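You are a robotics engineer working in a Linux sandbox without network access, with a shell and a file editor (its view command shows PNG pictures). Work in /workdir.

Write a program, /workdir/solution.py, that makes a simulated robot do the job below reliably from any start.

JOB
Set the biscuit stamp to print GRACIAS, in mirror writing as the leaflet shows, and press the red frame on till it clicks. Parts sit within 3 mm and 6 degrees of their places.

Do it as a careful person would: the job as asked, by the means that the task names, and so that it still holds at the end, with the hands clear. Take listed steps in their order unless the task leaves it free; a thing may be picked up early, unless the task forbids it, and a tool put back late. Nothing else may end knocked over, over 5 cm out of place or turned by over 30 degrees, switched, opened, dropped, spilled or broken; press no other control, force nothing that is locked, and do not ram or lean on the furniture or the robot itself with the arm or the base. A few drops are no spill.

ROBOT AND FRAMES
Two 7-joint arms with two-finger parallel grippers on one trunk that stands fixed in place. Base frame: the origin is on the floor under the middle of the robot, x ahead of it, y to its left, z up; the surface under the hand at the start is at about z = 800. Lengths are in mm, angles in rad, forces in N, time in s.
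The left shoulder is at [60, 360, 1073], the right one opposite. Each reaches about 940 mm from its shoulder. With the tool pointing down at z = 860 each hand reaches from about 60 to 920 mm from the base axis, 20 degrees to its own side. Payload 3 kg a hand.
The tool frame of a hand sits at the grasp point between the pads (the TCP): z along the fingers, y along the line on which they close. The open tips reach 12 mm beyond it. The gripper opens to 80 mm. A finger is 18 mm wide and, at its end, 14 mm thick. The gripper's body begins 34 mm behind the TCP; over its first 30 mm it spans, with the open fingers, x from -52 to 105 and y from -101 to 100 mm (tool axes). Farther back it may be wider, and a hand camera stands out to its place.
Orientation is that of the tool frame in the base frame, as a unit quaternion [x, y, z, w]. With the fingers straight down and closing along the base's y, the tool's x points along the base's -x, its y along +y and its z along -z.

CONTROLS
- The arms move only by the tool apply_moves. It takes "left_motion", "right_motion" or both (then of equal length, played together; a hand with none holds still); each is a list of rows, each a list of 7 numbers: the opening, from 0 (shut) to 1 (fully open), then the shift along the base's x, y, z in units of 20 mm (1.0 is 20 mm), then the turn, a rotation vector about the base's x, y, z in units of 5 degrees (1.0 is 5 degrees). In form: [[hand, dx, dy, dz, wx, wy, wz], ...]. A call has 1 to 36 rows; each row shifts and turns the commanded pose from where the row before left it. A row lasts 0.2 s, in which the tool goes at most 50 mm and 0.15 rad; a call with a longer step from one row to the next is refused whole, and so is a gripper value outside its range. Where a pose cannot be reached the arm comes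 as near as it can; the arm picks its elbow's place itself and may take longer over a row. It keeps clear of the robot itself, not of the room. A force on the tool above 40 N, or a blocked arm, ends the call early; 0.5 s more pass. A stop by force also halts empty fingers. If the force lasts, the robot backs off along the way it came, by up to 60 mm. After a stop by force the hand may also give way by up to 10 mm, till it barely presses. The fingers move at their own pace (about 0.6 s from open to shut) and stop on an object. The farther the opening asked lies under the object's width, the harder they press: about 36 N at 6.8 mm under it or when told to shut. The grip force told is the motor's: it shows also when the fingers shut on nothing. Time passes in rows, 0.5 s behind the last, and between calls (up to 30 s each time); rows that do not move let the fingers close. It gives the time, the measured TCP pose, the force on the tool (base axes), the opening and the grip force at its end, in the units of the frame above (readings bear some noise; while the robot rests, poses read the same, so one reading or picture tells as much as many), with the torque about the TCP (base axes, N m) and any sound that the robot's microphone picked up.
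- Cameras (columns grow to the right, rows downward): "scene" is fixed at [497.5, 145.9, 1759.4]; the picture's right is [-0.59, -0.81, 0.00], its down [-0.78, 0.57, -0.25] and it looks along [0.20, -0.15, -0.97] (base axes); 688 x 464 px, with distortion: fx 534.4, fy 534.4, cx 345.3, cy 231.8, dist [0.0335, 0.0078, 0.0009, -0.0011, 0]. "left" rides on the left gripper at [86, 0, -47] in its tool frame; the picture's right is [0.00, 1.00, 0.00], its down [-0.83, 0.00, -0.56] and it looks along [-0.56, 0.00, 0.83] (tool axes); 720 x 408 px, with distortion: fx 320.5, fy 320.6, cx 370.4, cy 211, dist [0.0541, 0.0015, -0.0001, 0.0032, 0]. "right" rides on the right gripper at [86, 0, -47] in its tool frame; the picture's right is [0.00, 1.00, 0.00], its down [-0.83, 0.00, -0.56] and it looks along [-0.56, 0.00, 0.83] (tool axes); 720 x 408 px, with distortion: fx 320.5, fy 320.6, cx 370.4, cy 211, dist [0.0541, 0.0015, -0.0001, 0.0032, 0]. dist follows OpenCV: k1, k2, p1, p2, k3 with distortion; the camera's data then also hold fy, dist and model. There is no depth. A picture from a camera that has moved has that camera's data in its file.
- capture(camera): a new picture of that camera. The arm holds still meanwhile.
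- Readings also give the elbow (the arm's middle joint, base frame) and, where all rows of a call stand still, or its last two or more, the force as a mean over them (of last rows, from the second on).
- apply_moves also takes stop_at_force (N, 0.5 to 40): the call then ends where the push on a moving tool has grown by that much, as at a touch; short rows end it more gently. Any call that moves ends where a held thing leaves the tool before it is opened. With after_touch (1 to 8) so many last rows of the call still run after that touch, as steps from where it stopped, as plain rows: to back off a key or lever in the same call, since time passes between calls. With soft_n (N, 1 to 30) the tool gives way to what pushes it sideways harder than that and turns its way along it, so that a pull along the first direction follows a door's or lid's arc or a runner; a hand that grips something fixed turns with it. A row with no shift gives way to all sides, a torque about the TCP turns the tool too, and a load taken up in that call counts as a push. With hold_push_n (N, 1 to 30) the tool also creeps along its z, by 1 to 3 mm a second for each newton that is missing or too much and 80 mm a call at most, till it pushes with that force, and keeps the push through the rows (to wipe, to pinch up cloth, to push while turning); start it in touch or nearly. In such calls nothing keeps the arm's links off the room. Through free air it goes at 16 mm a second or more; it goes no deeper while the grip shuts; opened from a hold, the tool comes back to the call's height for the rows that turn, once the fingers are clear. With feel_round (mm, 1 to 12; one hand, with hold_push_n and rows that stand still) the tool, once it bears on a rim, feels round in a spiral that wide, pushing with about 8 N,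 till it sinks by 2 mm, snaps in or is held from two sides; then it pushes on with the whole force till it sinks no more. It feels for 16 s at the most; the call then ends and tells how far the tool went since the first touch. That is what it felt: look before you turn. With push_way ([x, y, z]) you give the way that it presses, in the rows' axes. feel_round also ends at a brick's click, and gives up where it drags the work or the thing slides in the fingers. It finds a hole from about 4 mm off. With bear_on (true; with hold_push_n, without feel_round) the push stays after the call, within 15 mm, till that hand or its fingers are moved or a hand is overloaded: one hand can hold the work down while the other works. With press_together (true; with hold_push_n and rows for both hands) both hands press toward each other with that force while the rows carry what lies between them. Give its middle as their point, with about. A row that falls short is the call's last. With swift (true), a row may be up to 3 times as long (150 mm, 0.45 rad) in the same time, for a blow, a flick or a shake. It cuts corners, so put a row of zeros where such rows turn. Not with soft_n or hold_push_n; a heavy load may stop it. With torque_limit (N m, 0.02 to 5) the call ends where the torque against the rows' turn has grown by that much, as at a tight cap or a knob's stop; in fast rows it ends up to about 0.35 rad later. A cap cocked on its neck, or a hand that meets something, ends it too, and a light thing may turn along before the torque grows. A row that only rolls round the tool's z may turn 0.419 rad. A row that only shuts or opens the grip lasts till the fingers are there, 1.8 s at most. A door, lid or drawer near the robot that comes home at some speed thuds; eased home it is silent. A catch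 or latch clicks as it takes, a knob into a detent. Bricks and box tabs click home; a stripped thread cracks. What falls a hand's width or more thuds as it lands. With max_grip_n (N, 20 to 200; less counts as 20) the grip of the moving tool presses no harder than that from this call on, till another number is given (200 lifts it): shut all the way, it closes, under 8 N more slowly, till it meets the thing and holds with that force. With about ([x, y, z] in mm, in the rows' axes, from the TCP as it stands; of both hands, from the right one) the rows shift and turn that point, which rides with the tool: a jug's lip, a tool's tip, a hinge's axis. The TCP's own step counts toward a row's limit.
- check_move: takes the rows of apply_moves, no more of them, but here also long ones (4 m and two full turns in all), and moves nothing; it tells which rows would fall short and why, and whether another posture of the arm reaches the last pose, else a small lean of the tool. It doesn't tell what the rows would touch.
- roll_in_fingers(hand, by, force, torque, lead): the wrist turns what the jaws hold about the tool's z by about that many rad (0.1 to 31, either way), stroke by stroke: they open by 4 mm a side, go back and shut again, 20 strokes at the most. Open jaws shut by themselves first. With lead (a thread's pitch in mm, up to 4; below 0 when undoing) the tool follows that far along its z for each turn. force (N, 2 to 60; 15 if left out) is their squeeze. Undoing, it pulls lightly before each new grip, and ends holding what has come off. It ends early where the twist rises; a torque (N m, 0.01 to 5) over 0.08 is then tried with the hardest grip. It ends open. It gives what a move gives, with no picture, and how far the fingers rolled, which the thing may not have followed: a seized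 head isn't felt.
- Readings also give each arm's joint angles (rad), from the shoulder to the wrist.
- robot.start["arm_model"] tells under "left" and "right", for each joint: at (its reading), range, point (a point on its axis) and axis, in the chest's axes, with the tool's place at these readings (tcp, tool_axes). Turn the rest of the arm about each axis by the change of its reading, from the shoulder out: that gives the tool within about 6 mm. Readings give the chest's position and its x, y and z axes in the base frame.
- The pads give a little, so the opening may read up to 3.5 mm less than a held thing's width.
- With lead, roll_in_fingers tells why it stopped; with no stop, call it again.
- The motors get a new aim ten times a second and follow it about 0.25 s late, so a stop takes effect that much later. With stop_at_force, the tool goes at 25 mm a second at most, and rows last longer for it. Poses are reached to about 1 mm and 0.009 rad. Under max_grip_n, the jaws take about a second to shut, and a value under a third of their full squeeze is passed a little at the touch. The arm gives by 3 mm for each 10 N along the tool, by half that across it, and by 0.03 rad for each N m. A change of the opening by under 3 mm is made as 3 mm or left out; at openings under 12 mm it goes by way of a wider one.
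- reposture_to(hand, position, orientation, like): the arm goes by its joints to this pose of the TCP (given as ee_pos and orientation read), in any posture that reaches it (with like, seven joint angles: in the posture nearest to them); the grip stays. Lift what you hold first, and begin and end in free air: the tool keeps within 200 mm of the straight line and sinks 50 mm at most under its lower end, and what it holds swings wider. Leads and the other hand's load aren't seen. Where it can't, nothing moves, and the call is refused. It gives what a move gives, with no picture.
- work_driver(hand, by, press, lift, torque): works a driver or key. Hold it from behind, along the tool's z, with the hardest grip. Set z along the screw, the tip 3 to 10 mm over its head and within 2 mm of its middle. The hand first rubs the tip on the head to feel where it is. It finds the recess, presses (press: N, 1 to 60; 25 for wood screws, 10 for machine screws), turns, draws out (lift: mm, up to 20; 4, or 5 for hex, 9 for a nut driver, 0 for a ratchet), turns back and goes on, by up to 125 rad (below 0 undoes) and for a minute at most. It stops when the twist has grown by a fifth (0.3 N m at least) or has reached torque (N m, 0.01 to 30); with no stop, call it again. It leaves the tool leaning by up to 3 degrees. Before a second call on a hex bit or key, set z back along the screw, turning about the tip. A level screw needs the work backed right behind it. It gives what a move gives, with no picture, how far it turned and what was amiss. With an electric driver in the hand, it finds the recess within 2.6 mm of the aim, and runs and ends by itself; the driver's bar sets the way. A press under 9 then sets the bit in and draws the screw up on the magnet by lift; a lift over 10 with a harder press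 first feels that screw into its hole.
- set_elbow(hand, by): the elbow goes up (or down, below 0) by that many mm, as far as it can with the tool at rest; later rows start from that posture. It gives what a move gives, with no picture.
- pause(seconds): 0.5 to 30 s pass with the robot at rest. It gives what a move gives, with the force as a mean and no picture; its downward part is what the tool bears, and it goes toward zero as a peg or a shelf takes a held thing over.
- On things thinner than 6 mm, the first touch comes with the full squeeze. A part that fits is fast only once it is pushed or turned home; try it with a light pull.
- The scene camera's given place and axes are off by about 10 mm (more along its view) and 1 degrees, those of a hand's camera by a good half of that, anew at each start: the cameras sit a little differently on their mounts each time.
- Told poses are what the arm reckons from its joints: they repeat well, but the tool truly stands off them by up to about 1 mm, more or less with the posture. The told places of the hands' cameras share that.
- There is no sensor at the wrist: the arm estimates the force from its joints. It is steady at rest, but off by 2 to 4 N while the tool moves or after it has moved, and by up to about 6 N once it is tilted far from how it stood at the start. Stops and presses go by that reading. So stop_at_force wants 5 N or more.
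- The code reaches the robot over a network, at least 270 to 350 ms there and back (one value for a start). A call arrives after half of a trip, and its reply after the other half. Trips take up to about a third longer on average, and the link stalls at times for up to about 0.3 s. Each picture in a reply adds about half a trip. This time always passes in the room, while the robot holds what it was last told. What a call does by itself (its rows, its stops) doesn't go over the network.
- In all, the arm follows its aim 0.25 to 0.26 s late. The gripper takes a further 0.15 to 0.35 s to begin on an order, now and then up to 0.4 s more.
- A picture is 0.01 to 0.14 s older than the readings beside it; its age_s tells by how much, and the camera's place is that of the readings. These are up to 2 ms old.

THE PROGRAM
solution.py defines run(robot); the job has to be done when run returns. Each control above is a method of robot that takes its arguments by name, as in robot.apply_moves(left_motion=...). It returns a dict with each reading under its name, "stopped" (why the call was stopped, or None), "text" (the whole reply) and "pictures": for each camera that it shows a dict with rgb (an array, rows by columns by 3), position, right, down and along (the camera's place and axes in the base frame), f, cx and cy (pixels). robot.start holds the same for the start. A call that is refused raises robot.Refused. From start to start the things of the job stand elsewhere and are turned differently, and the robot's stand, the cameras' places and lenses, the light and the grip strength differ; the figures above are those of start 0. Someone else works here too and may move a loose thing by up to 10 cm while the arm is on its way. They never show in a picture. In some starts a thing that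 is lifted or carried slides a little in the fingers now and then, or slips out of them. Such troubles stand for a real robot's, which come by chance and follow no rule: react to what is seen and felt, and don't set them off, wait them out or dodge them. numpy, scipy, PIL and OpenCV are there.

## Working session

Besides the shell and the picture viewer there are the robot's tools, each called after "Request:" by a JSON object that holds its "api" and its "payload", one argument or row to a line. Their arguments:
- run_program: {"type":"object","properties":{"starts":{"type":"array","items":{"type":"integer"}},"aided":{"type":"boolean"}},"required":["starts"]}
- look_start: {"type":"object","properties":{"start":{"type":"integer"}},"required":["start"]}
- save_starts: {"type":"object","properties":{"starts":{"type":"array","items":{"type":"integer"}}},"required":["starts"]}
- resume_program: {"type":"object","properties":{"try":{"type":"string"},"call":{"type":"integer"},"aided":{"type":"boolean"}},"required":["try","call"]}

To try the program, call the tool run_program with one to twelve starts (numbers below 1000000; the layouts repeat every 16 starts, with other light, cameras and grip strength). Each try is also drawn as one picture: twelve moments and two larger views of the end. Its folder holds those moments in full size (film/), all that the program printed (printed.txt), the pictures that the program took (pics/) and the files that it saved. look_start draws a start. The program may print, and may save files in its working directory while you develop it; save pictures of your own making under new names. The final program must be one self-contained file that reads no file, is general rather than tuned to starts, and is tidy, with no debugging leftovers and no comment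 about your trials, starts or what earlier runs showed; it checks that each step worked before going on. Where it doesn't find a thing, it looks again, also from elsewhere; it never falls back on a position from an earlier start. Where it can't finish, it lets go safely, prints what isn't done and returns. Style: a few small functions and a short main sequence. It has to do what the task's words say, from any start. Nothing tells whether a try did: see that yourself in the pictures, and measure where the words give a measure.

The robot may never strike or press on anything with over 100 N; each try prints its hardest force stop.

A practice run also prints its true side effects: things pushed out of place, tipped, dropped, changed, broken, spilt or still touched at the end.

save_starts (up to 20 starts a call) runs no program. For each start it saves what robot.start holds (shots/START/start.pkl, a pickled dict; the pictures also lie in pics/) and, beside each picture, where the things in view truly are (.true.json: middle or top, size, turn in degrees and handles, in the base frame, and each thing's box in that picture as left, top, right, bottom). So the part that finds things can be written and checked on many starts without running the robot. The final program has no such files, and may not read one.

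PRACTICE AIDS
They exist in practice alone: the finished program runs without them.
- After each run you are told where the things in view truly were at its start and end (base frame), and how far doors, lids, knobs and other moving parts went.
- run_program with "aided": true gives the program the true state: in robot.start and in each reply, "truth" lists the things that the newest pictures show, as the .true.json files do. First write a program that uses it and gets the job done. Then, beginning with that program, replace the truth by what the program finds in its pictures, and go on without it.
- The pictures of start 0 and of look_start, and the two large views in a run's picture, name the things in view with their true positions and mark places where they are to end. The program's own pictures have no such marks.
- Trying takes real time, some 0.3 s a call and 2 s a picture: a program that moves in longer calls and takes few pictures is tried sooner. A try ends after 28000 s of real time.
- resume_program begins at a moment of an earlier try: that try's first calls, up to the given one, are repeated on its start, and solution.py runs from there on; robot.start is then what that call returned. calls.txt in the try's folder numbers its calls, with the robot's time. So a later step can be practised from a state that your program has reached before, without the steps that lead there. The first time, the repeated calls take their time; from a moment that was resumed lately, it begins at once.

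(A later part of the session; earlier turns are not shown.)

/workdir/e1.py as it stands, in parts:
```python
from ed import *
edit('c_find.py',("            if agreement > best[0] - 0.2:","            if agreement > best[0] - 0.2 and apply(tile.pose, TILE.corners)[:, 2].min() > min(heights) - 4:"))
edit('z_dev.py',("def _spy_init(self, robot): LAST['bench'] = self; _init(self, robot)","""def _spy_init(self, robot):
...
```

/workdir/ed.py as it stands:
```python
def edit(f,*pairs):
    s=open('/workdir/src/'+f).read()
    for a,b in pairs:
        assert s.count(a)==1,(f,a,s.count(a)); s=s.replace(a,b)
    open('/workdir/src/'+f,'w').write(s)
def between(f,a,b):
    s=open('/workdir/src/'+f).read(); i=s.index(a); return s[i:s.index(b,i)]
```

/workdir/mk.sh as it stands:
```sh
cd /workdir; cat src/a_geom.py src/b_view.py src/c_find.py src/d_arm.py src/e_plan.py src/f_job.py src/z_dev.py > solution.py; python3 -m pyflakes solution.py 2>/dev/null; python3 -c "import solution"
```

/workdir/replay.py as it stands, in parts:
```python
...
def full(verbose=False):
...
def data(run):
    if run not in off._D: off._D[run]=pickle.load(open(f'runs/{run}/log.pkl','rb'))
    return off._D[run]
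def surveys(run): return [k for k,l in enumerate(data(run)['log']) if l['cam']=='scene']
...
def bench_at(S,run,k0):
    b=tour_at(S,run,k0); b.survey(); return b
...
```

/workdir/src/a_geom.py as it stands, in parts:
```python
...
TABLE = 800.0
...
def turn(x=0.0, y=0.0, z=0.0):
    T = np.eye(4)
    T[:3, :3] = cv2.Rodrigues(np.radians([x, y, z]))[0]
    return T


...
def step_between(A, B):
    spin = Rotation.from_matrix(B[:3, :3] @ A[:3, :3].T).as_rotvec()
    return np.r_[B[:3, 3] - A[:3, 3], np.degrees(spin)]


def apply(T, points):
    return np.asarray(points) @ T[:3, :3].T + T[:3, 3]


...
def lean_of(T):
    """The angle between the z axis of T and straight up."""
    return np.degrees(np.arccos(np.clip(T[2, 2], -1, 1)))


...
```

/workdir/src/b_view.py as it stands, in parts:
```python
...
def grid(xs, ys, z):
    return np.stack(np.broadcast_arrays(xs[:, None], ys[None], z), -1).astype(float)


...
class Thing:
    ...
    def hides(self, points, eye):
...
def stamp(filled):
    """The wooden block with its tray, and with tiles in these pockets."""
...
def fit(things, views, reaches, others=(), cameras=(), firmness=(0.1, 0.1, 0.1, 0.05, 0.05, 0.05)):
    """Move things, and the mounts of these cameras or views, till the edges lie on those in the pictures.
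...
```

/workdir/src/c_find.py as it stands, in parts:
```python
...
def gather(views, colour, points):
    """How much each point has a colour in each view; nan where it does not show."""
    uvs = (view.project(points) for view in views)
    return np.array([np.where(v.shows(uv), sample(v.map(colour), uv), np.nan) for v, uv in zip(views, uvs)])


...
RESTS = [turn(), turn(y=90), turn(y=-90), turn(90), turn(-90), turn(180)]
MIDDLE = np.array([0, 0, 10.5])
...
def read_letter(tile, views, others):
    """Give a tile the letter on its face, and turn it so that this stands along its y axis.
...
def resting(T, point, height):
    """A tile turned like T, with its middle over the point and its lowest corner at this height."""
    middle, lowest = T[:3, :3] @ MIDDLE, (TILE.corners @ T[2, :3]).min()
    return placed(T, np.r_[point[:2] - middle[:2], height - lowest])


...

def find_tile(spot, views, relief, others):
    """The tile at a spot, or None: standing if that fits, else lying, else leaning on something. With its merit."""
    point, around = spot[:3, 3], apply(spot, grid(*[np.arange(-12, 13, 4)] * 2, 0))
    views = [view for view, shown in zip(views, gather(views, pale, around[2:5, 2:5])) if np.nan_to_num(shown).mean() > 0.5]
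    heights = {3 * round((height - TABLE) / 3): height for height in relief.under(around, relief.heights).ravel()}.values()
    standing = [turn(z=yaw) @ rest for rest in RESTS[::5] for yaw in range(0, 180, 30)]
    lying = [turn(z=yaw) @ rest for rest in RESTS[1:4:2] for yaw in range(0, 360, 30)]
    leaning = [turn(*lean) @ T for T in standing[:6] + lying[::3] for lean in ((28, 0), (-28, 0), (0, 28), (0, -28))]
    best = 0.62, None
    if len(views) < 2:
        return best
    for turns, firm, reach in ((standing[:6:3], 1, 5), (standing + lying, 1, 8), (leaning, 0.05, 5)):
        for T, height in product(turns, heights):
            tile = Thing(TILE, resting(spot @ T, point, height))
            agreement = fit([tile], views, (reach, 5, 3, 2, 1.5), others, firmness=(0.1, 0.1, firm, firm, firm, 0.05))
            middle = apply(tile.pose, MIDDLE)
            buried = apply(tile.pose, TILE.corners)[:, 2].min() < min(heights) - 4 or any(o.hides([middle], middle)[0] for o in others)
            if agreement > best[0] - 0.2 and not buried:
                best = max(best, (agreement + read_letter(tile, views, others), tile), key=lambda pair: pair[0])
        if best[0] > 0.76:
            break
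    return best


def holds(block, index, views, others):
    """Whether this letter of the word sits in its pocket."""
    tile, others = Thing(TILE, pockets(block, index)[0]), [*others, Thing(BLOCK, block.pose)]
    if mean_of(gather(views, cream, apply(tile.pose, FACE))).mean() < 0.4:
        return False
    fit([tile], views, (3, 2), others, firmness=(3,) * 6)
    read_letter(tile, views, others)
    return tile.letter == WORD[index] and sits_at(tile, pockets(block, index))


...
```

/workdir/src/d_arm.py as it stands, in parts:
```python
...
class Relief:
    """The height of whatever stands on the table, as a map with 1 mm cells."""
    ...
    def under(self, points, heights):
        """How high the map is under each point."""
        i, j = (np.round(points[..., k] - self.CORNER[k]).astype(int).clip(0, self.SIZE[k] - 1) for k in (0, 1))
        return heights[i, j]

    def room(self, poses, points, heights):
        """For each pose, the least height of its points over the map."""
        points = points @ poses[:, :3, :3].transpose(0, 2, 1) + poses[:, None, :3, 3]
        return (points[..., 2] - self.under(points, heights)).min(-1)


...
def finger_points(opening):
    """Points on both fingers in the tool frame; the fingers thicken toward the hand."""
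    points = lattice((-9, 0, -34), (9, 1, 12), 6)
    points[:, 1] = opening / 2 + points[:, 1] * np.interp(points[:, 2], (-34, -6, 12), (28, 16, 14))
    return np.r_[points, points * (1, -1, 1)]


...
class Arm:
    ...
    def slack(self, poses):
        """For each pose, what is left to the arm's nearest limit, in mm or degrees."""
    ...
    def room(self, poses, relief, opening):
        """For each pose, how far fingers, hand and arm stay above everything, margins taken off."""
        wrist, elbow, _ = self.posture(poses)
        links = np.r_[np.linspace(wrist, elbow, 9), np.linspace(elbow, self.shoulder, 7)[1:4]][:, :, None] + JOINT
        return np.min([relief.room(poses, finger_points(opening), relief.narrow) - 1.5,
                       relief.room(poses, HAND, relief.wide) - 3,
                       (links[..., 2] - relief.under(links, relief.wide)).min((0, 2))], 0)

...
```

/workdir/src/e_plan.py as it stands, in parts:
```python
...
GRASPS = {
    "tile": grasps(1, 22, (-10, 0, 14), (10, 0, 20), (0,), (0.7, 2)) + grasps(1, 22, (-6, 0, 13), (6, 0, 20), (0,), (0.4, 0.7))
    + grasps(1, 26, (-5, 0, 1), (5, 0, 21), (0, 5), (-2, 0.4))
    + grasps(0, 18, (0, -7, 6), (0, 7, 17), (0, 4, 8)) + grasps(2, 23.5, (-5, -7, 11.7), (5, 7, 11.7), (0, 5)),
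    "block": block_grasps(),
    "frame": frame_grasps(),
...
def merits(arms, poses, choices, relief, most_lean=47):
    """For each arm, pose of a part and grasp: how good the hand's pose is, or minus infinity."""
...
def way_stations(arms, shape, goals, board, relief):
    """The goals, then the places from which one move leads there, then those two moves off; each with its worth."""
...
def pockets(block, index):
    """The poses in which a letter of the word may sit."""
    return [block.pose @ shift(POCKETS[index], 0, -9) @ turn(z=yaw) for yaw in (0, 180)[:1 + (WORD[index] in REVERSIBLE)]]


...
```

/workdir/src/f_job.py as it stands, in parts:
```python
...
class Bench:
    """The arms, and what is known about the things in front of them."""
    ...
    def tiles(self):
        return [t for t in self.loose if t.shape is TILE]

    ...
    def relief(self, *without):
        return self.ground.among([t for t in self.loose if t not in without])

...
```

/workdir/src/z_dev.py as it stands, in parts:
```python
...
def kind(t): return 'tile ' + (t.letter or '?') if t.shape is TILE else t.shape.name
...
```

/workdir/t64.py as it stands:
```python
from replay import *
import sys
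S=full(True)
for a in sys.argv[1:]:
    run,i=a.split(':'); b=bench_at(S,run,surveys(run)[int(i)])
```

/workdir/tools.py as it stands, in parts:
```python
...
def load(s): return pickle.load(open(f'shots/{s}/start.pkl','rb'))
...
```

```bash
cd /workdir && export OMP_NUM_THREADS=1 OPENBLAS_NUM_THREADS=1 && python3 - <<'E'
from ed import *
edit('c_find.py',
(between('c_find.py','def find_tile(','def holds('),'''def find_tile(spot, views, relief, others):
    """The tile at a spot, or None: standing if that fits, else lying, else leaning on something. With its merit."""
    around = apply(spot, grid(*[np.arange(-12, 13, 4)] * 2, 0))
    views = [view for view, shown in zip(views, gather(views, pale, around[2:5, 2:5])) if np.nan_to_num(shown).mean() > 0.5]
    heights = {3 * round((height - TABLE) / 3): height for height in relief.under(around, relief.heights).ravel()}.values()
    standing = [turn(z=yaw) @ rest for rest in RESTS[::5] for yaw in range(0, 180, 30)]
    lying = [turn(z=yaw) @ rest for rest in RESTS[1:4:2] for yaw in range(0, 360, 30)]
    leaning = [turn(*lean) @ T for T in standing[:6] + lying[::3] for lean in ((28, 0), (-28, 0), (0, 28), (0, -28))]

    def improved(best, guesses, firm, reach):
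        for tile in (Thing(TILE, T) for T in guesses):
            agreement = fit([tile], views, (reach, 4, 3, 2, 1.5), others, firmness=(0.1, 0.1, firm, firm, firm, 0.05))
            middle, lowest = apply(tile.pose, MIDDLE), apply(tile.pose, TILE.corners)[:, 2].min()
            if agreement > best[0] - 0.2 and lowest > min(heights) - 4 and not any(o.hides([middle], middle)[0] for o in others):
                best = max(best, (agreement + read_letter(tile, views, others), tile), key=lambda pair: pair[0])
        return best

    best = 0.62, None
    for turns, firm, reach in ((standing[:6:3], 1, 5), (standing + lying, 1, 8), (leaning, 0.05, 5)):
        if best[0] < 0.76 and len(views) > 1:
            best = improved(best, [resting(spot @ T, spot[:3, 3], height) for T, height in product(turns, heights)], firm, reach)
            if best[1] and not best[1].letter:
                best = improved(best, tumbled(best[1].pose), firm, 5)
    return best


def tumbled(T):
    """The poses of a tile that is turned by right angles on the spot."""
    middle, lowest = apply(T, MIDDLE), apply(T, TILE.corners)[:, 2].min()
    return [resting(T @ rest @ turn(z=yaw), middle, lowest) for rest, yaw in product(RESTS, (0, 90))]


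'''))
E
python3 t64.py 033_start213:3 033_start213:0 033_start208:3 033_start203:0 033_start205:0 033_start211:0 | grep -v survey; grep -a "  spot" runs/033_start2{03,05,11,13}/notes.txt | head -20
```

```text
  spot [34.0 18.0 15.0] 0.76 S [35.4 18.6 8.8] 90.78
  spot [204.0 219.0 3.3] 0.62
SURVEY PUES (0 1 2 3 4 5)
  spot [236.0 124.0 3.1] 0.77 None [237.3 124.8 -3.4] 90.31
CLOSER [236.0 125.0 2.9]
  spot [236.0 125.0 2.9] 0.80 None [237.6 125.2 -3.9] 90.19
SURVEY PASCGAUER? ()
  spot [332.0 20.0 2.9] 0.73 I [330.5 26.1 -1.6] 0.70
SURVEY PESAUI (0 1 2 3)
  spot [251.0 -7.0 3.1] 0.79 None [250.9 -7.0 1.7] 89.62
  spot [-158.0 141.0 2.8] 0.80 C [-157.7 138.8 10.6] 0.35
  spot [148.0 95.0 15.0] 0.84 A [148.8 95.7 10.8] 1.51
  spot [-135.0 60.0 14.9] 0.85 E [-134.8 59.7 10.9] 1.01
  spot [-98.0 -6.0 15.0] 0.82 A [-98.9 -5.4 10.9] 1.22
CLOSER [252.0 -6.0 3.7]
  spot [252.0 -6.0 3.7] 0.85 None [251.5 -6.4 1.2] 89.56
SURVEY ICPAERASU? ()
  spot [-165.0 150.0 3.1] 0.72 None [-166.4 153.2 -3.9] 89.54
CLOSER [-165.0 150.0 3.2]
  spot [-166.0 149.0 3.2] 0.78 None [-166.3 153.2 -3.7] 89.97
SURVEY IPGSEACRU? ()
  spot [-103.0 160.0 2.7] 0.79 None [-102.7 162.2 -3.6] 90.03
  spot [-204.0 73.0 14.7] 0.84 A [-203.1 73.3 10.5] 0.87
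CLOSER [-103.0 160.0 2.8]
  spot [-103.0 160.0 2.8] 0.85 None [-103.0 162.2 -3.4] 89.87
SURVEY SIPAGCAUE? ()
runs/033_start203/notes.txt:30/12 73s   spot [251.0 -7.0 3.3] 0.80 None [250.9 -6.9 1.8] 89.73
runs/033_start203/notes.txt:30/12 73s   spot [-158.0 141.0 2.7] 0.80 C [-157.7 138.8 10.6] 0.36
runs/033_start203/notes.txt:30/12 73s   spot [148.0 95.0 15.1] 0.82 A [148.7 95.7 10.8] 1.52
runs/033_start203/notes.txt:30/12 73s   spot [-135.0 60.0 14.8] 0.84 E [-134.9 59.6 11.0] 0.98
runs/033_start203/notes.txt:30/12 73s   spot [-98.0 -6.0 14.9] 0.84 A [-99.0 -5.4 10.8] 1.01
runs/033_start203/notes.txt:40/16 122s   spot [252.0 -7.0 3.9] 0.87 None [251.4 -6.2 1.4] 89.76
runs/033_start205/notes.txt:28/12 71s   spot [-165.0 150.0 3.1] 0.72 None [-166.4 153.1 -3.8] 89.78
runs/033_start205/notes.txt:38/16 122s   spot [-166.0 151.0 3.2] 0.78 None [-166.4 153.2 -3.7] 89.68
runs/033_start211/notes.txt:30/12 78s   spot [-103.0 160.0 2.7] 0.78 None [-102.7 162.2 -3.6] 90.02
runs/033_start211/notes.txt:30/12 78s   spot [-204.0 73.0 14.7] 0.84 A [-203.1 73.3 10.5] 0.87
runs/033_start211/notes.txt:39/16 118s   spot [-103.0 161.0 2.8] 0.83 None [-103.1 162.2 -3.3] 89.73
runs/033_start213/notes.txt:29/12 74s   spot [236.0 124.0 3.1] 0.77 None [237.3 124.8 -3.4] 90.33
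runs/033_start213/notes.txt:40/16 118s   spot [236.0 125.0 3.0] 0.90 I [237.5 125.2 -3.7] 90.00
runs/033_start213/notes.txt:127/40 317s   spot [237.0 125.0 3.0] 0.82 None [237.4 124.8 -3.5] 89.89
runs/033_start213/notes.txt:127/40 317s   spot [202.0 204.0 2.9] 0.62
runs/033_start213/notes.txt:138/44 364s   spot [237.0 125.0 2.9] 0.93 I [237.5 124.8 -3.6] 89.88
runs/033_start213/notes.txt:275/76 657s   spot [197.0 153.0 2.7] 0.77 S [197.7 157.7 1.0] 93.80
runs/033_start213/notes.txt:275/76 657s   spot [201.0 204.0 2.5] 0.62
runs/033_start213/notes.txt:275/76 657s   spot [-34.4 38.0 48.8] 0.70 None [-37.6 41.8 7.9] 80.74
runs/033_start213/notes.txt:312/90 778s   spot [34.0 18.0 15.0] 0.73 S [35.5 18.7 8.9] 91.69
```

```bash
cd /workdir && export OMP_NUM_THREADS=1 OPENBLAS_NUM_THREADS=1 && sh mk.sh && python3 fuzz.py 0-5 | cut -c1-120
```

```text
0 ok       657,-143 blk 720,-145,-90  G~ G R A C!~ C I A S f 4s
1 ok       753,-125 blk 812,-131,-90  G~ G~/ G R A C!~ C d:I I~ I~/ I A!~ A d:S S~ S f 13s
2 ok   rev 631,85 blk 575,81,90  G R!~ R~/ R A C I d:A A~/ A S f 7s
3 ok   rev 623,84 blk 771,73,28  b G R A C~/ C d:I I A S f 5s
4 ok       691,15 blk 749,11,-90  G R A C I~ I A!~ A~/ A S!~ S f 6s
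5 ok       733,-62 blk 578,-44,-171  b d:G d:G d:G G!~ G R A!~ A d:C d:C d:C r:I I!~/ C~ C~/ C I~/ I A d:S S~ S~/ S f 23
```

Request:
{"api": "run_program", "payload": {
  "starts": [207,209,210,214,215,216,220]
}}

```text
start 207: the program ran to its end; ended at 457 s after 206 calls; force stops 1, the hardest at 41 N; side effects: none; picture: runs/034_start207/film.png
truly, at the start (base frame, mm): stamp block middle [712.0, -27.0, 831.0], turned -91.0 degrees; letter g tile middle [682.0, -167.0, 824.0], turned -83.0 degrees; letter r tile middle [604.0, 124.0, 824.0], turned 142.0 degrees; letter a tile middle [648.0, -117.0, 824.0], turned 25.0 degrees; letter c tile middle [789.0, 7.0, 824.0], turned -53.0 degrees; letter i tile middle [742.0, -246.0, 824.0], turned -9.0 degrees; letter a tile middle [522.0, 97.0, 824.0], turned -39.0 degrees; letter s tile middle [763.0, -167.0, 824.0], turned -125.0 degrees; stamp frame middle [508.0, -132.0, 821.0], turned -112.0 degrees; letter u tile middle [631.0, 165.0, 824.0], turned -89.0 degrees; letter e tile middle [715.0, 108.0, 824.0], turned -92.0 degrees; letter p tile middle [628.0, -215.0, 824.0], turned 91.0 degrees; dough ball middle [697.0, -305.0, 820.0]; dough ball middle [703.0, -383.0, 820.0]; wooden biscuit press middle [565.0, 455.0, 843.0], turned 90.0 degrees; small green board middle [652.0, -25.0, 806.0], turned -91.0 degrees
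truly, at the end (base frame, mm): stamp block middle [716.0, -27.0, 831.0], turned -91.0 degrees; letter g tile middle [715.0, -93.0, 854.0], turned -91.0 degrees; letter r tile middle [715.0, -71.0, 854.0], turned -91.0 degrees; letter a tile middle [715.0, -49.0, 854.0], turned -92.0 degrees; letter c tile middle [716.0, -27.0, 854.0], turned -92.0 degrees; letter i tile middle [716.0, -5.0, 854.0], turned -92.0 degrees; letter a tile middle [717.0, 17.0, 854.0], turned -91.0 degrees; letter s tile middle [717.0, 39.0, 854.0], turned -91.0 degrees; stamp frame middle [716.0, -27.0, 848.0], turned -91.0 degrees; wooden biscuit press middle [565.0, 455.0, 843.0], turned 90.0 degrees; dough ball middle [684.0, -515.0, 818.0]; dough ball middle [728.0, -465.0, 819.0]; dough ball middle [703.0, -383.0, 820.0]; white thread middle [614.0, -408.0, 801.0]; dough ball middle [749.0, -541.0, 820.0]; weighing scale middle [838.0, 400.0, 858.0], turned 90.0 degrees
The frame has clicked on.

start 209: the program ran to its end; ended at 505 s after 205 calls; force stops 0; side effects: none; picture: runs/034_start209/film.png
truly, at the start (base frame, mm): stamp block middle [530.0, 70.0, 831.0], turned 90.0 degrees; letter g tile middle [596.0, 144.0, 824.0], turned -72.0 degrees; letter r tile middle [455.0, 25.0, 824.0], turned 174.0 degrees; letter a tile middle [456.0, 241.0, 824.0], turned -69.0 degrees; letter c tile middle [659.0, -109.0, 824.0], turned 139.0 degrees; letter i tile middle [630.0, 330.0, 812.0], turned 10.0 degrees; letter a tile middle [662.0, 17.0, 824.0], turned 103.0 degrees; letter s tile middle [478.0, 307.0, 812.0], turned -177.0 degrees; stamp frame middle [768.0, 139.0, 818.0], turned 131.0 degrees; dough ball middle [553.0, 355.0, 820.0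]; letter p tile middle [610.0, 260.0, 824.0], turned -88.0 degrees; dough ball middle [547.0, 433.0, 820.0]; dough ball middle [478.0, 443.0, 817.0]; dough block middle [374.0, 359.0, 811.0]; dough ball middle [522.0, 515.0, 819.0]; white thread middle [636.0, 458.0, 801.0]
truly, at the end (base frame, mm): stamp block middle [531.0, 69.0, 831.0], turned 90.0 degrees; letter g tile middle [530.0, 134.0, 854.0], turned 90.0 degrees; letter r tile middle [531.0, 113.0, 854.0], turned 90.0 degrees; letter a tile middle [531.0, 25.0, 854.0], turned 90.0 degrees; letter c tile middle [530.0, 69.0, 854.0], turned 90.0 degrees; letter i tile middle [531.0, 47.0, 854.0], turned -90.0 degrees; letter a tile middle [530.0, 90.0, 854.0], turned 90.0 degrees; letter s tile middle [531.0, 3.0, 854.0], turned 90.0 degrees; stamp frame middle [531.0, 69.0, 848.0], turned 90.0 degrees; wooden biscuit press middle [685.0, -405.0, 843.0], turned -90.0 degrees; dough ball middle [547.0, 433.0, 820.0]; dough ball middle [566.0, 565.0, 818.0]; dough ball middle [522.0, 515.0, 819.0]; dough ball middle [553.0, 355.0, 820.0]; dough ball middle [478.0, 443.0, 817.0]; dough ball middle [501.0, 591.0, 820.0]
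Trouble: the tile is not where it was
The frame has clicked on.

start 210: the program ran to its end; ended at 528 s after 234 calls; force stops 0; side effects: none; picture: runs/034_start210/film.png
truly, at the start (base frame, mm): stamp block middle [770.0, -120.0, 831.0], turned -90.0 degrees; letter g tile middle [659.0, -208.0, 824.0], turned 142.0 degrees; letter r tile middle [659.0, 35.0, 824.0], turned -84.0 degrees; letter a tile middle [811.0, -364.0, 812.0], turned -154.0 degrees; letter c tile middle [825.0, -75.0, 824.0], turned -23.0 degrees; letter i tile middle [842.0, -255.0, 824.0], turned 23.0 degrees; letter a tile middle [575.0, 77.0, 824.0], turned 14.0 degrees; letter s tile middle [623.0, -327.0, 824.0], turned -22.0 degrees; stamp frame middle [538.0, -39.0, 818.0], turned 55.0 degrees; wooden biscuit press middle [615.0, 355.0, 843.0], turned 90.0 degrees; letter p tile middle [690.0, -310.0, 824.0], turned 92.0 degrees; letter u tile middle [685.0, 70.0, 824.0], turned -87.0 degrees; dough ball middle [747.0, -405.0, 820.0]; small green board middle [710.0, -120.0, 806.0], turned -90.0 degrees; white thread middle [664.0, -508.0, 801.0]; dough ball middle [753.0, -482.0, 820.0]
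truly, at the end (base frame, mm): stamp block middle [773.0, -120.0, 831.0], turned -90.0 degrees; letter g tile middle [773.0, -186.0, 854.0], turned -89.0 degrees; letter r tile middle [773.0, -164.0, 854.0], turned -90.0 degrees; letter a tile middle [773.0, -142.0, 854.0], turned -90.0 degrees; letter c tile middle [773.0, -120.0, 854.0], turned -90.0 degrees; letter i tile middle [773.0, -98.0, 854.0], turned 90.0 degrees; letter a tile middle [772.0, -76.0, 854.0], turned -90.0 degrees; letter s tile middle [772.0, -54.0, 854.0], turned -90.0 degrees; stamp frame middle [773.0, -120.0, 848.0], turned 90.0 degrees; wooden biscuit press middle [615.0, 355.0, 843.0], turned 90.0 degrees; white thread middle [664.0, -508.0, 801.0]; dough ball middle [753.0, -482.0, 820.0]; dough ball middle [747.0, -405.0, 820.0]; letter p tile middle [690.0, -310.0, 824.0], turned 92.0 degrees; dough ball middle [778.0, -565.0, 819.0]; dough ball middle [822.0, -493.0, 817.0]
The frame has clicked on.

start 214: the program ran to its end; ended at 455 s after 194 calls; force stops 0; side effects: none; picture: runs/034_start214/film.png
truly, at the start (base frame, mm): stamp block middle [530.0, 70.0, 831.0], turned 90.0 degrees; letter g tile middle [495.0, 254.0, 824.0], turned -1.0 degrees; letter r tile middle [475.0, -13.0, 824.0], turned 153.0 degrees; letter a tile middle [627.0, 326.0, 812.0], turned -113.0 degrees; letter c tile middle [723.0, -91.0, 824.0], turned -53.0 degrees; letter i tile middle [676.0, 337.0, 812.0], turned -5.0 degrees; letter a tile middle [495.0, -141.0, 824.0], turned 77.0 degrees; letter s tile middle [476.0, 320.0, 809.0], turned -146.0 degrees; stamp frame middle [758.0, 197.0, 810.0], turned 87.0 degrees; letter u tile middle [615.0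, -120.0, 824.0], turned 93.0 degrees; letter p tile middle [610.0, 260.0, 824.0], turned -88.0 degrees; dough ball middle [553.0, 355.0, 820.0]; letter e tile middle [530.0, -65.0, 824.0], turned 89.0 degrees; wooden biscuit press middle [685.0, -405.0, 843.0], turned -90.0 degrees; dough ball middle [547.0, 433.0, 820.0]; weighing scale middle [412.0, -350.0, 858.0], turned -90.0 degrees
truly, at the end (base frame, mm): stamp block middle [530.0, 69.0, 831.0], turned 90.0 degrees; letter g tile middle [531.0, 135.0, 854.0], turned 90.0 degrees; letter r tile middle [530.0, 114.0, 854.0], turned 90.0 degrees; letter a tile middle [530.0, 92.0, 854.0], turned 89.0 degrees; letter c tile middle [531.0, 69.0, 854.0], turned 90.0 degrees; letter i tile middle [531.0, 48.0, 854.0], turned -90.0 degrees; letter a tile middle [531.0, 26.0, 854.0], turned 90.0 degrees; letter s tile middle [531.0, 3.0, 854.0], turned 90.0 degrees; stamp frame middle [530.0, 69.0, 848.0], turned 90.0 degrees; wooden biscuit press middle [685.0, -405.0, 843.0], turned -90.0 degrees; dough ball middle [547.0, 433.0, 820.0]; dough ball middle [566.0, 565.0, 818.0]; dough ball middle [522.0, 515.0, 819.0]; dough ball middle [553.0, 355.0, 820.0]; dough ball middle [478.0, 443.0, 817.0]; dough ball middle [501.0, 591.0, 820.0]
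truly, parts that move: scale tare key slides from 0 (shut) to 2 (open) mm: -0 at the start, -0 to -0 on the way, -0 at the end
The frame has clicked on.

start 215: the program ran to its end; ended at 4439 s after 2128 calls; force stops 0; side effects: none; picture: runs/034_start215/film.png
truly, at the start (base frame, mm): stamp block middle [630.0, 70.0, 831.0], turned 90.0 degrees; letter g tile middle [729.0, 344.0, 812.0], turned -104.0 degrees; letter r tile middle [718.0, -71.0, 824.0], turned -175.0 degrees; letter a tile middle [536.0, 198.0, 809.0], turned 155.0 degrees; letter c tile middle [571.0, -123.0, 824.0], turned 171.0 degrees; letter i tile middle [724.0, 223.0, 824.0], turned -110.0 degrees; letter a tile middle [774.0, -135.0, 824.0], turned 171.0 degrees; letter s tile middle [768.0, 242.0, 824.0], turned 94.0 degrees; stamp frame middle [866.0, -12.0, 818.0], turned 14.0 degrees; weighing scale middle [512.0, -350.0, 858.0], turned -90.0 degrees; letter u tile middle [715.0, -120.0, 824.0], turned 93.0 degrees; letter e tile middle [630.0, -65.0, 824.0], turned 89.0 degrees; letter p tile middle [710.0, 260.0, 824.0], turned -88.0 degrees; dough ball middle [653.0, 355.0, 820.0]; wooden biscuit press middle [785.0, -405.0, 843.0], turned -90.0 degrees; stamp leaflet middle [422.0, 56.0, 933.0], turned 89.0 degrees
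truly, at the end (base frame, mm): stamp block middle [630.0, 70.0, 831.0], turned 90.0 degrees; letter g tile middle [630.0, 136.0, 854.0], turned 90.0 degrees; letter r tile middle [630.0, 114.0, 854.0], turned 90.0 degrees; letter a tile middle [590.0, 251.0, 821.0], turned 63.0 degrees; letter c tile middle [630.0, 70.0, 854.0], turned 90.0 degrees; letter i tile middle [630.0, 48.0, 854.0], turned 90.0 degrees; letter a tile middle [631.0, 92.0, 854.0], turned 90.0 degrees; letter s tile middle [768.0, 242.0, 824.0], turned 94.0 degrees; stamp frame middle [866.0, -12.0, 818.0], turned 14.0 degrees; dough ball middle [622.0, 515.0, 819.0]; dough ball middle [647.0, 433.0, 820.0]; dough ball middle [578.0, 443.0, 817.0]; weighing scale middle [512.0, -350.0, 858.0], turned -90.0 degrees; dough ball middle [545.0, 535.0, 819.0]; dough ball middle [666.0, 565.0, 818.0]; dough ball middle [601.0, 591.0, 820.0]
truly, parts that move: scale tare key slides from 0 (shut) to 2 (open) mm: -0 at the start, -0 to -0 on the way, -0 at the end
Trouble: the letter A is not set
Trouble: the letter A is not set
Trouble: the letter A is not set
Trouble: the letter A is not set
Trouble: the letter A is not set
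Trouble: the letter A is not set
Trouble: the letter A is not set
Trouble: the letter A is not set
Trouble: the letter A is not set
Trouble: the letter A is not set
Trouble: the letter A is not set
Trouble: the letter A is not set
Trouble: the letter A is not set
Trouble: the letter A is not set
Not seen in their pockets: A S
Not done: the frame is not pressed on.

start 216: the program ran to its end; ended at 603 s after 264 calls; force stops 0; side effects: none; picture: runs/034_start216/film.png
truly, at the start (base frame, mm): stamp block middle [720.0, -120.0, 831.0], turned -90.0 degrees; letter g tile middle [622.0, -238.0, 824.0], turned 61.0 degrees; letter r tile middle [606.0, -92.0, 824.0], turned -36.0 degrees; letter a tile middle [656.0, -367.0, 809.0], turned 143.0 degrees; letter c tile middle [769.0, 1.0, 824.0], turned 77.0 degrees; letter i tile middle [815.0, -280.0, 813.0], turned 97.0 degrees; letter a tile middle [677.0, 55.0, 824.0], turned -2.0 degrees; letter s tile middle [609.0, -179.0, 824.0], turned -3.0 degrees; stamp frame middle [487.0, -10.0, 817.0], turned -65.0 degrees; letter u tile middle [635.0, 70.0, 824.0], turned -87.0 degrees; wooden biscuit press middle [565.0, 355.0, 843.0], turned 90.0 degrees; letter p tile middle [640.0, -310.0, 824.0], turned 92.0 degrees; letter e tile middle [720.0, 15.0, 824.0], turned -91.0 degrees; dough ball middle [697.0, -405.0, 820.0]; small green board middle [660.0, -120.0, 806.0], turned -90.0 degrees; dough ball middle [703.0, -482.0, 820.0]
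truly, at the end (base frame, mm): stamp block middle [726.0, -119.0, 831.0], turned -90.0 degrees; letter g tile middle [727.0, -185.0, 854.0], turned -90.0 degrees; letter r tile middle [727.0, -163.0, 854.0], turned -90.0 degrees; letter a tile middle [727.0, -75.0, 854.0], turned -90.0 degrees; letter c tile middle [727.0, -120.0, 854.0], turned -90.0 degrees; letter i tile middle [727.0, -97.0, 854.0], turned -90.0 degrees; letter a tile middle [727.0, -141.0, 854.0], turned -90.0 degrees; letter s tile middle [727.0, -53.0, 854.0], turned 90.0 degrees; stamp frame middle [726.0, -119.0, 848.0], turned -90.0 degrees; dough ball middle [703.0, -482.0, 820.0]; dough ball middle [697.0, -405.0, 820.0]; white thread middle [614.0, -508.0, 801.0]; wooden biscuit press middle [565.0, 355.0, 843.0], turned 90.0 degrees; dough ball middle [728.0, -565.0, 819.0]; dough ball middle [684.0, -615.0, 818.0]; dough ball middle [772.0, -493.0, 817.0]
The frame has clicked on.

start 220: the program did not end by itself; ended at 348 s after 136 calls; force stops 0; side effects: none; picture: runs/034_start220/film.png
truly, at the start (base frame, mm): stamp block middle [526.0, 62.0, 831.0], turned 76.0 degrees; letter g tile middle [653.0, 355.0, 812.0], turned 10.0 degrees; letter r tile middle [714.0, 50.0, 824.0], turned 9.0 degrees; letter a tile middle [491.0, 217.0, 824.0], turned -42.0 degrees; letter c tile middle [667.0, -121.0, 824.0], turned 126.0 degrees; letter i tile middle [653.0, 196.0, 824.0], turned -180.0 degrees; letter a tile middle [462.0, -138.0, 824.0], turned 119.0 degrees; letter s tile middle [649.0, 314.0, 812.0], turned 70.0 degrees; stamp frame middle [761.0, 142.0, 819.0], turned 31.0 degrees; letter p tile middle [610.0, 260.0, 824.0], turned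 -88.0 degrees; dough ball middle [553.0, 355.0, 820.0]; letter u tile middle [615.0, -120.0, 824.0], turned 93.0 degrees; letter e tile middle [530.0, -65.0, 824.0], turned 89.0 degrees; stamp leaflet middle [325.0, 60.0, 933.0], turned 90.0 degrees; weighing scale middle [412.0, -350.0, 858.0], turned -90.0 degrees; dough block middle [375.0, 359.0, 811.0]
truly, at the end (base frame, mm): stamp block middle [526.0, 62.0, 831.0], turned 76.0 degrees; letter g tile middle [542.0, 126.0, 854.0], turned 76.0 degrees; letter r tile middle [537.0, 105.0, 854.0], turned 76.0 degrees; letter a tile middle [532.0, 83.0, 854.0], turned 76.0 degrees; letter c tile middle [689.0, 35.0, 824.0], turned 43.0 degrees; letter i tile middle [653.0, 196.0, 824.0], turned -180.0 degrees; letter a tile middle [462.0, -138.0, 824.0], turned 119.0 degrees; letter s tile middle [649.0, 314.0, 812.0], turned 70.0 degrees; stamp frame middle [761.0, 142.0, 819.0], turned 31.0 degrees; wooden biscuit press middle [685.0, -405.0, 843.0], turned -90.0 degrees; dough ball middle [547.0, 433.0, 820.0]; dough ball middle [566.0, 565.0, 818.0]; dough ball middle [522.0, 515.0, 819.0]; dough ball middle [553.0, 355.0, 820.0]; dough ball middle [478.0, 443.0, 817.0]; dough ball middle [501.0, 591.0, 820.0]
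Trouble: the tile slipped out of the fingers
```

```bash
cd /workdir && ls -la runs/034_start220 && tail -5 runs/034_start220/printed.txt; tail -4 runs/034_start220/calls.txt | cut -c1-300; python3 brief.py 034_start215 | cut -c1-200 | head -40; grep -a -n "!" runs/034_start207/notes.txt | cut -c1-250; tail -12 runs/034_start207/notes.txt | cut -c1-200; dmesg 2>/dev/null | tail -3; cat /sys/fs/cgroup/memory.events /sys/fs/cgroup/memory.max /sys/fs/cgroup/memory.peak 2>/dev/null
```

```text
total 1660
drwxr-xr-x   4 agent agent    4096 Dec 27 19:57 .
drwxr-xr-x 114 agent agent    4096 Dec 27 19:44 ..
-rw-r--r--   1 agent agent    2960 Jan  1  1970 calls.txt
drwxr-xr-x   2 agent agent    4096 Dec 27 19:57 film
-rw-r--r--   1 agent agent 1584681 Jan  1  1970 film.png
drwxr-xr-x   2 agent agent    4096 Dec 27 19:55 pics
-rw-r--r--   1 agent agent      45 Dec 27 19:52 printed.txt
-rw-r--r--   1 agent agent   88020 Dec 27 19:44 solution.py
Trouble: the tile slipped out of the fingers
133 339.8 s apply_moves
134 340.1 s capture
135 346.3 s apply_moves
136 348.1 s reposture_to
== 034_start215

  28/12 CLOSER [127.0 150.0 2.9]
  39/16 S:GPICEUSRA? ()
39/16 G l g22/34 10>10 at-0.0 w20.9 L0.56(-0.2 0.1 p-0) 0.1
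54/19 R r g22/34  0> 0 at0.1 w21.1 L0.77(-0.3 -0.1 p0) 0.0
71/22 A r g22/34  0> 0 at-0.5 w21.1 L0.73(-0.3 -0.3 p0) 0.5
86/25 C l g18/30! 24>20 stage at0.1 w17.4
100/27 C r g22/34  0> 0 at0.1 w21.1 L0.78(-0.4 0.1 p0) 7.9 0.1
122/31 I l g22/34 10>10 at-0.0 w20.9 L0.56(-0.1 0.3 p-0) -0.0
138/34 ? l g26/36! 30>30 stage at0.2 w25.3
149/36 ? l g23.50/35.50 10>10 stage at0.0 w22.9
160/38 ? l g23.50/35.50 10>10 stage at0.3 w22.9
171/40 ? l g23.50/35.50 10>10 stage at-0.3 w22.9
182/42 ? l g23.50/35.50 10>10 stage at0.1 w22.9
193/44 ? l g23.50/35.50 10>10 stage at-0.3 w22.9
204/46 ? l g23.50/35.50 10>10 stage at0.1 w22.9
215/48 ? l g23.50/35.50 10>10 stage at-0.2 w22.9
226/50 ? l g23.50/35.50 10>10 stage at0.1 w22.9
237/52 ? l g23.50/35.50 10>10 stage at-0.2 w22.9
  248/54 T:the letter A is not set
  278/67 CLOSER [180.0 101.0 14.6]
  287/71 S:PSEU? (0 1 2 3 4)
287/71 ? l g23.50/35.50 10>10 stage at0.6 w22.9
298/73 ? l g23.50/35.50 10>10 stage at-0.2 w22.9
309/75 ? l g23.50/35.50 10>10 stage at-0.2 w22.9
320/77 ? l g23.50/35.50 10>10 stage at-0.4 w22.9
331/79 ? l g23.50/35.50 10>10 stage at0.1 w22.9
342/81 ? l g23.50/35.50 10>10 stage at-0.6 w22.9
353/83 ? l g23.50/35.50 10>10 stage at0.4 w22.9
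364/85 ? l g23.50/35.50 10>10 stage at-0.0 w22.9
375/87 ? l g23.50/35.50 10>10 stage at-0.2 w22.9
386/89 ? l g23.50/35.50 10>10 stage at0.2 w22.9
  397/91 T:the letter A is not set
  426/104 S:APSEU (0 1 2 3 4)
426/104 A l g23.50/35.50 10>10 stage at-0.1 w22.9
437/106 A l g23.50/35.50 10>10 stage at-0.1 w22.9
448/108 A l g23.50/35.50 10>10 stage at-0.6 w22.9
459/110 A l g23.50/35.50 10>10 stage at-0.5 w22.9
470/112 A l g23.50/35.50 10>10 stage at-0.2 w22.9
90:200/43 442s   ! apply_moves stopped in row 14 (left hand): the force on the tool passed its limit  (heard: snap)
185/41 403s track block 0.87 [0.1 0.1 0.0 -0.1 0.1 0.2] 0.05
185/41 403s PLAN frame left (44 56 0.00 True) 13.49 0.05 True
188/42 413s track frame 0.79 [-0.4 -0.3 0.2 -0.1 0.0 0.0] 13.44
190/42 418s at True [0.3 0.1 -0.6 0.2 0.2 0.2]
191/42 420s width 43.20 44
194/43 424s load 0.68 [0.3 0.3 -0.2 -1.3 -0.0 0.1] alt 0.57 [0.3 -0.0 0.0] 0.68
194/43 424s track block 0.73 [0.0 -0.0 0.0 -0.2 0.0 -0.1] 0.10
198/43 434s MATE 0 [0.0 0.0] [0.1 0.4 1.3 0.8 0.0 -0.0]
199/43 438s PRESS 30 False [1.8 -1.0 0.4 -0.2 -1.2 0.1]
200/43 442s   ! apply_moves stopped in row 14 (left hand): the force on the tool passed its limit  (heard: snap)
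200/43 442s PRESS 34 True [3.2 -1.3 -0.4 -0.2 -1.3 0.1]
205/44 451s track frame 0.80 [3.2 -1.1 -0.0 -0.0 -0.0 0.2] 0.14
```

```bash
cd /workdir && export OMP_NUM_THREADS=1 OPENBLAS_NUM_THREADS=1 && cat > t65.py <<'E'
from replay import *
import resource
S=full(True); run='034_start215'; D=data(run); del D['log'][130:]
rss=lambda:print('peak MB',resource.getrusage(0).ru_maxrss//1024)
b=bench_at(S,run,surveys(run)[2]); rss()
pickle.dump((b.board.pose,b.leaflet.pose,b.ground.heights,[(S.kind(t),t.pose,t.letter) for t in b.loose],D['start']),open('c215.pkl','wb'))
t=[t for t in b.tiles() if t.letter=='A'][0]; rel=b.relief(t); goals=S.pockets(b.block,5)
G=S.GRASPS['tile']; m=S.merits(b.arms,[t.pose],G,rel)[:,0]; print('feasible',np.isfinite(m).sum(1),(m>-4).sum(1),t.place)
for k,(pl,w) in enumerate(S.way_stations(b.arms,S.TILE,goals,b.board,rel)):
    tot=S.merits(b.arms,pl,G,rel)+w[:,None]+m[:,None]
    if np.isfinite(tot).any():
        a,p,g=np.unravel_index(tot.argmax(),tot.shape); print(k,len(pl),'total',tot.max(),'lift',m[a,g],'rank',(m.max(0)>m[a,g]).sum(),G[g][2:],pl[p][:3,3],S.lean_of(pl[p]))
    else: print(k,len(pl),'none')
rss()
E
python3 t65.py
```

```text
survey block 0.76 [-0.3 60.2 39.0 0.7 -0.1 -0.1]
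survey frame 0.80 [-82.0 -174.9 -2.7 3.7 -5.1 103.5]
  spot [180.0 100.0 14.8] 0.87 A [180.3 99.9 9.0] 88.67
SURVEY APSEU (0 1 2 3 4)
peak MB 636
feasible [30  0] [30  0] [587.07 240.92 820.38]
0 1 none
1 185 none
2 280 total -8.74977467417163 lift -0.9276931772799846 rank 0 (23.5, 35.5, 0.0, True) [586.96 240.1  820.79] 90.0
3 950 total -8.778615304230721 lift -0.9276931772799846 rank 0 (23.5, 35.5, 0.0, True) [586.96 240.1  820.79] 90.0
peak MB 1266
```

```bash
cd /workdir && export OMP_NUM_THREADS=1 OPENBLAS_NUM_THREADS=1 && cat > t66.py <<'E'
from replay import *
import resource
S=full(True); bp,lp,gh,ts,st=pickle.load(open('c215.pkl','rb'))
class R: start=st
b=S.Bench(R()); b.board,b.leaflet,b.ground=S.Thing(S.BOARD,bp),S.Thing(S.LEAFLET,lp),S.Relief(gh)
b.loose=[S.Thing({'block':S.stamp(range(5)),'frame':S.FRAME}.get(n,S.TILE),p,l) for n,p,l in ts]; b.block,b.frame=b.loose[:2]
t=[t for t in b.tiles() if t.letter=='A'][0]; rel=b.relief(t); goals=S.pockets(b.block,5)
G=S.GRASPS['tile']; m=S.merits(b.arms,[t.pose],G,rel)[:,0]
if __name__=='__main__':
  W=list(zip(range(3),S.way_stations(b.arms,S.TILE,goals,b.board,rel)))
  pl,w=W[2][1]; tot=S.merits(b.arms,pl,G,rel)+w[:,None]+m[:,None]; a,p,g=np.unravel_index(tot.argmax(),tot.shape); T=pl[p]; print(S.step_between(t.pose,T),w[p])
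  m2=S.merits(b.arms,[T],G,rel)[:,0]; pl,w=W[1][1]; tot=S.merits(b.arms,pl,G,rel)+w[:,None]+m2[:,None]; a,p,g=np.unravel_index(tot.argmax(),tot.shape); print(tot.max(),a,G[g][2:],m2[a,g],m[a,g])
  for P in (T,t.pose):
    tool=(P@G[g].pose)[None]; A=b.arms[a]; print(180-S.lean_of(tool[0]),A.slack(tool),A.room(tool,rel,G[g].opening),rel.room(tool,S.finger_points(G[g].opening),rel.narrow),rel.room(tool,S.HAND,rel.wide))
E
python3 t66.py
```

```text
[-0.1  -0.82  0.41  0.    0.   -0.6 ] -6.948564060336888
-inf 0 (22, 34, 0.0, True) -inf -inf
50.0 [44.69] [-29.3] [-1.07] [-26.3]
50.0 [44.35] [-39.35] [-1.48] [-36.35]
```

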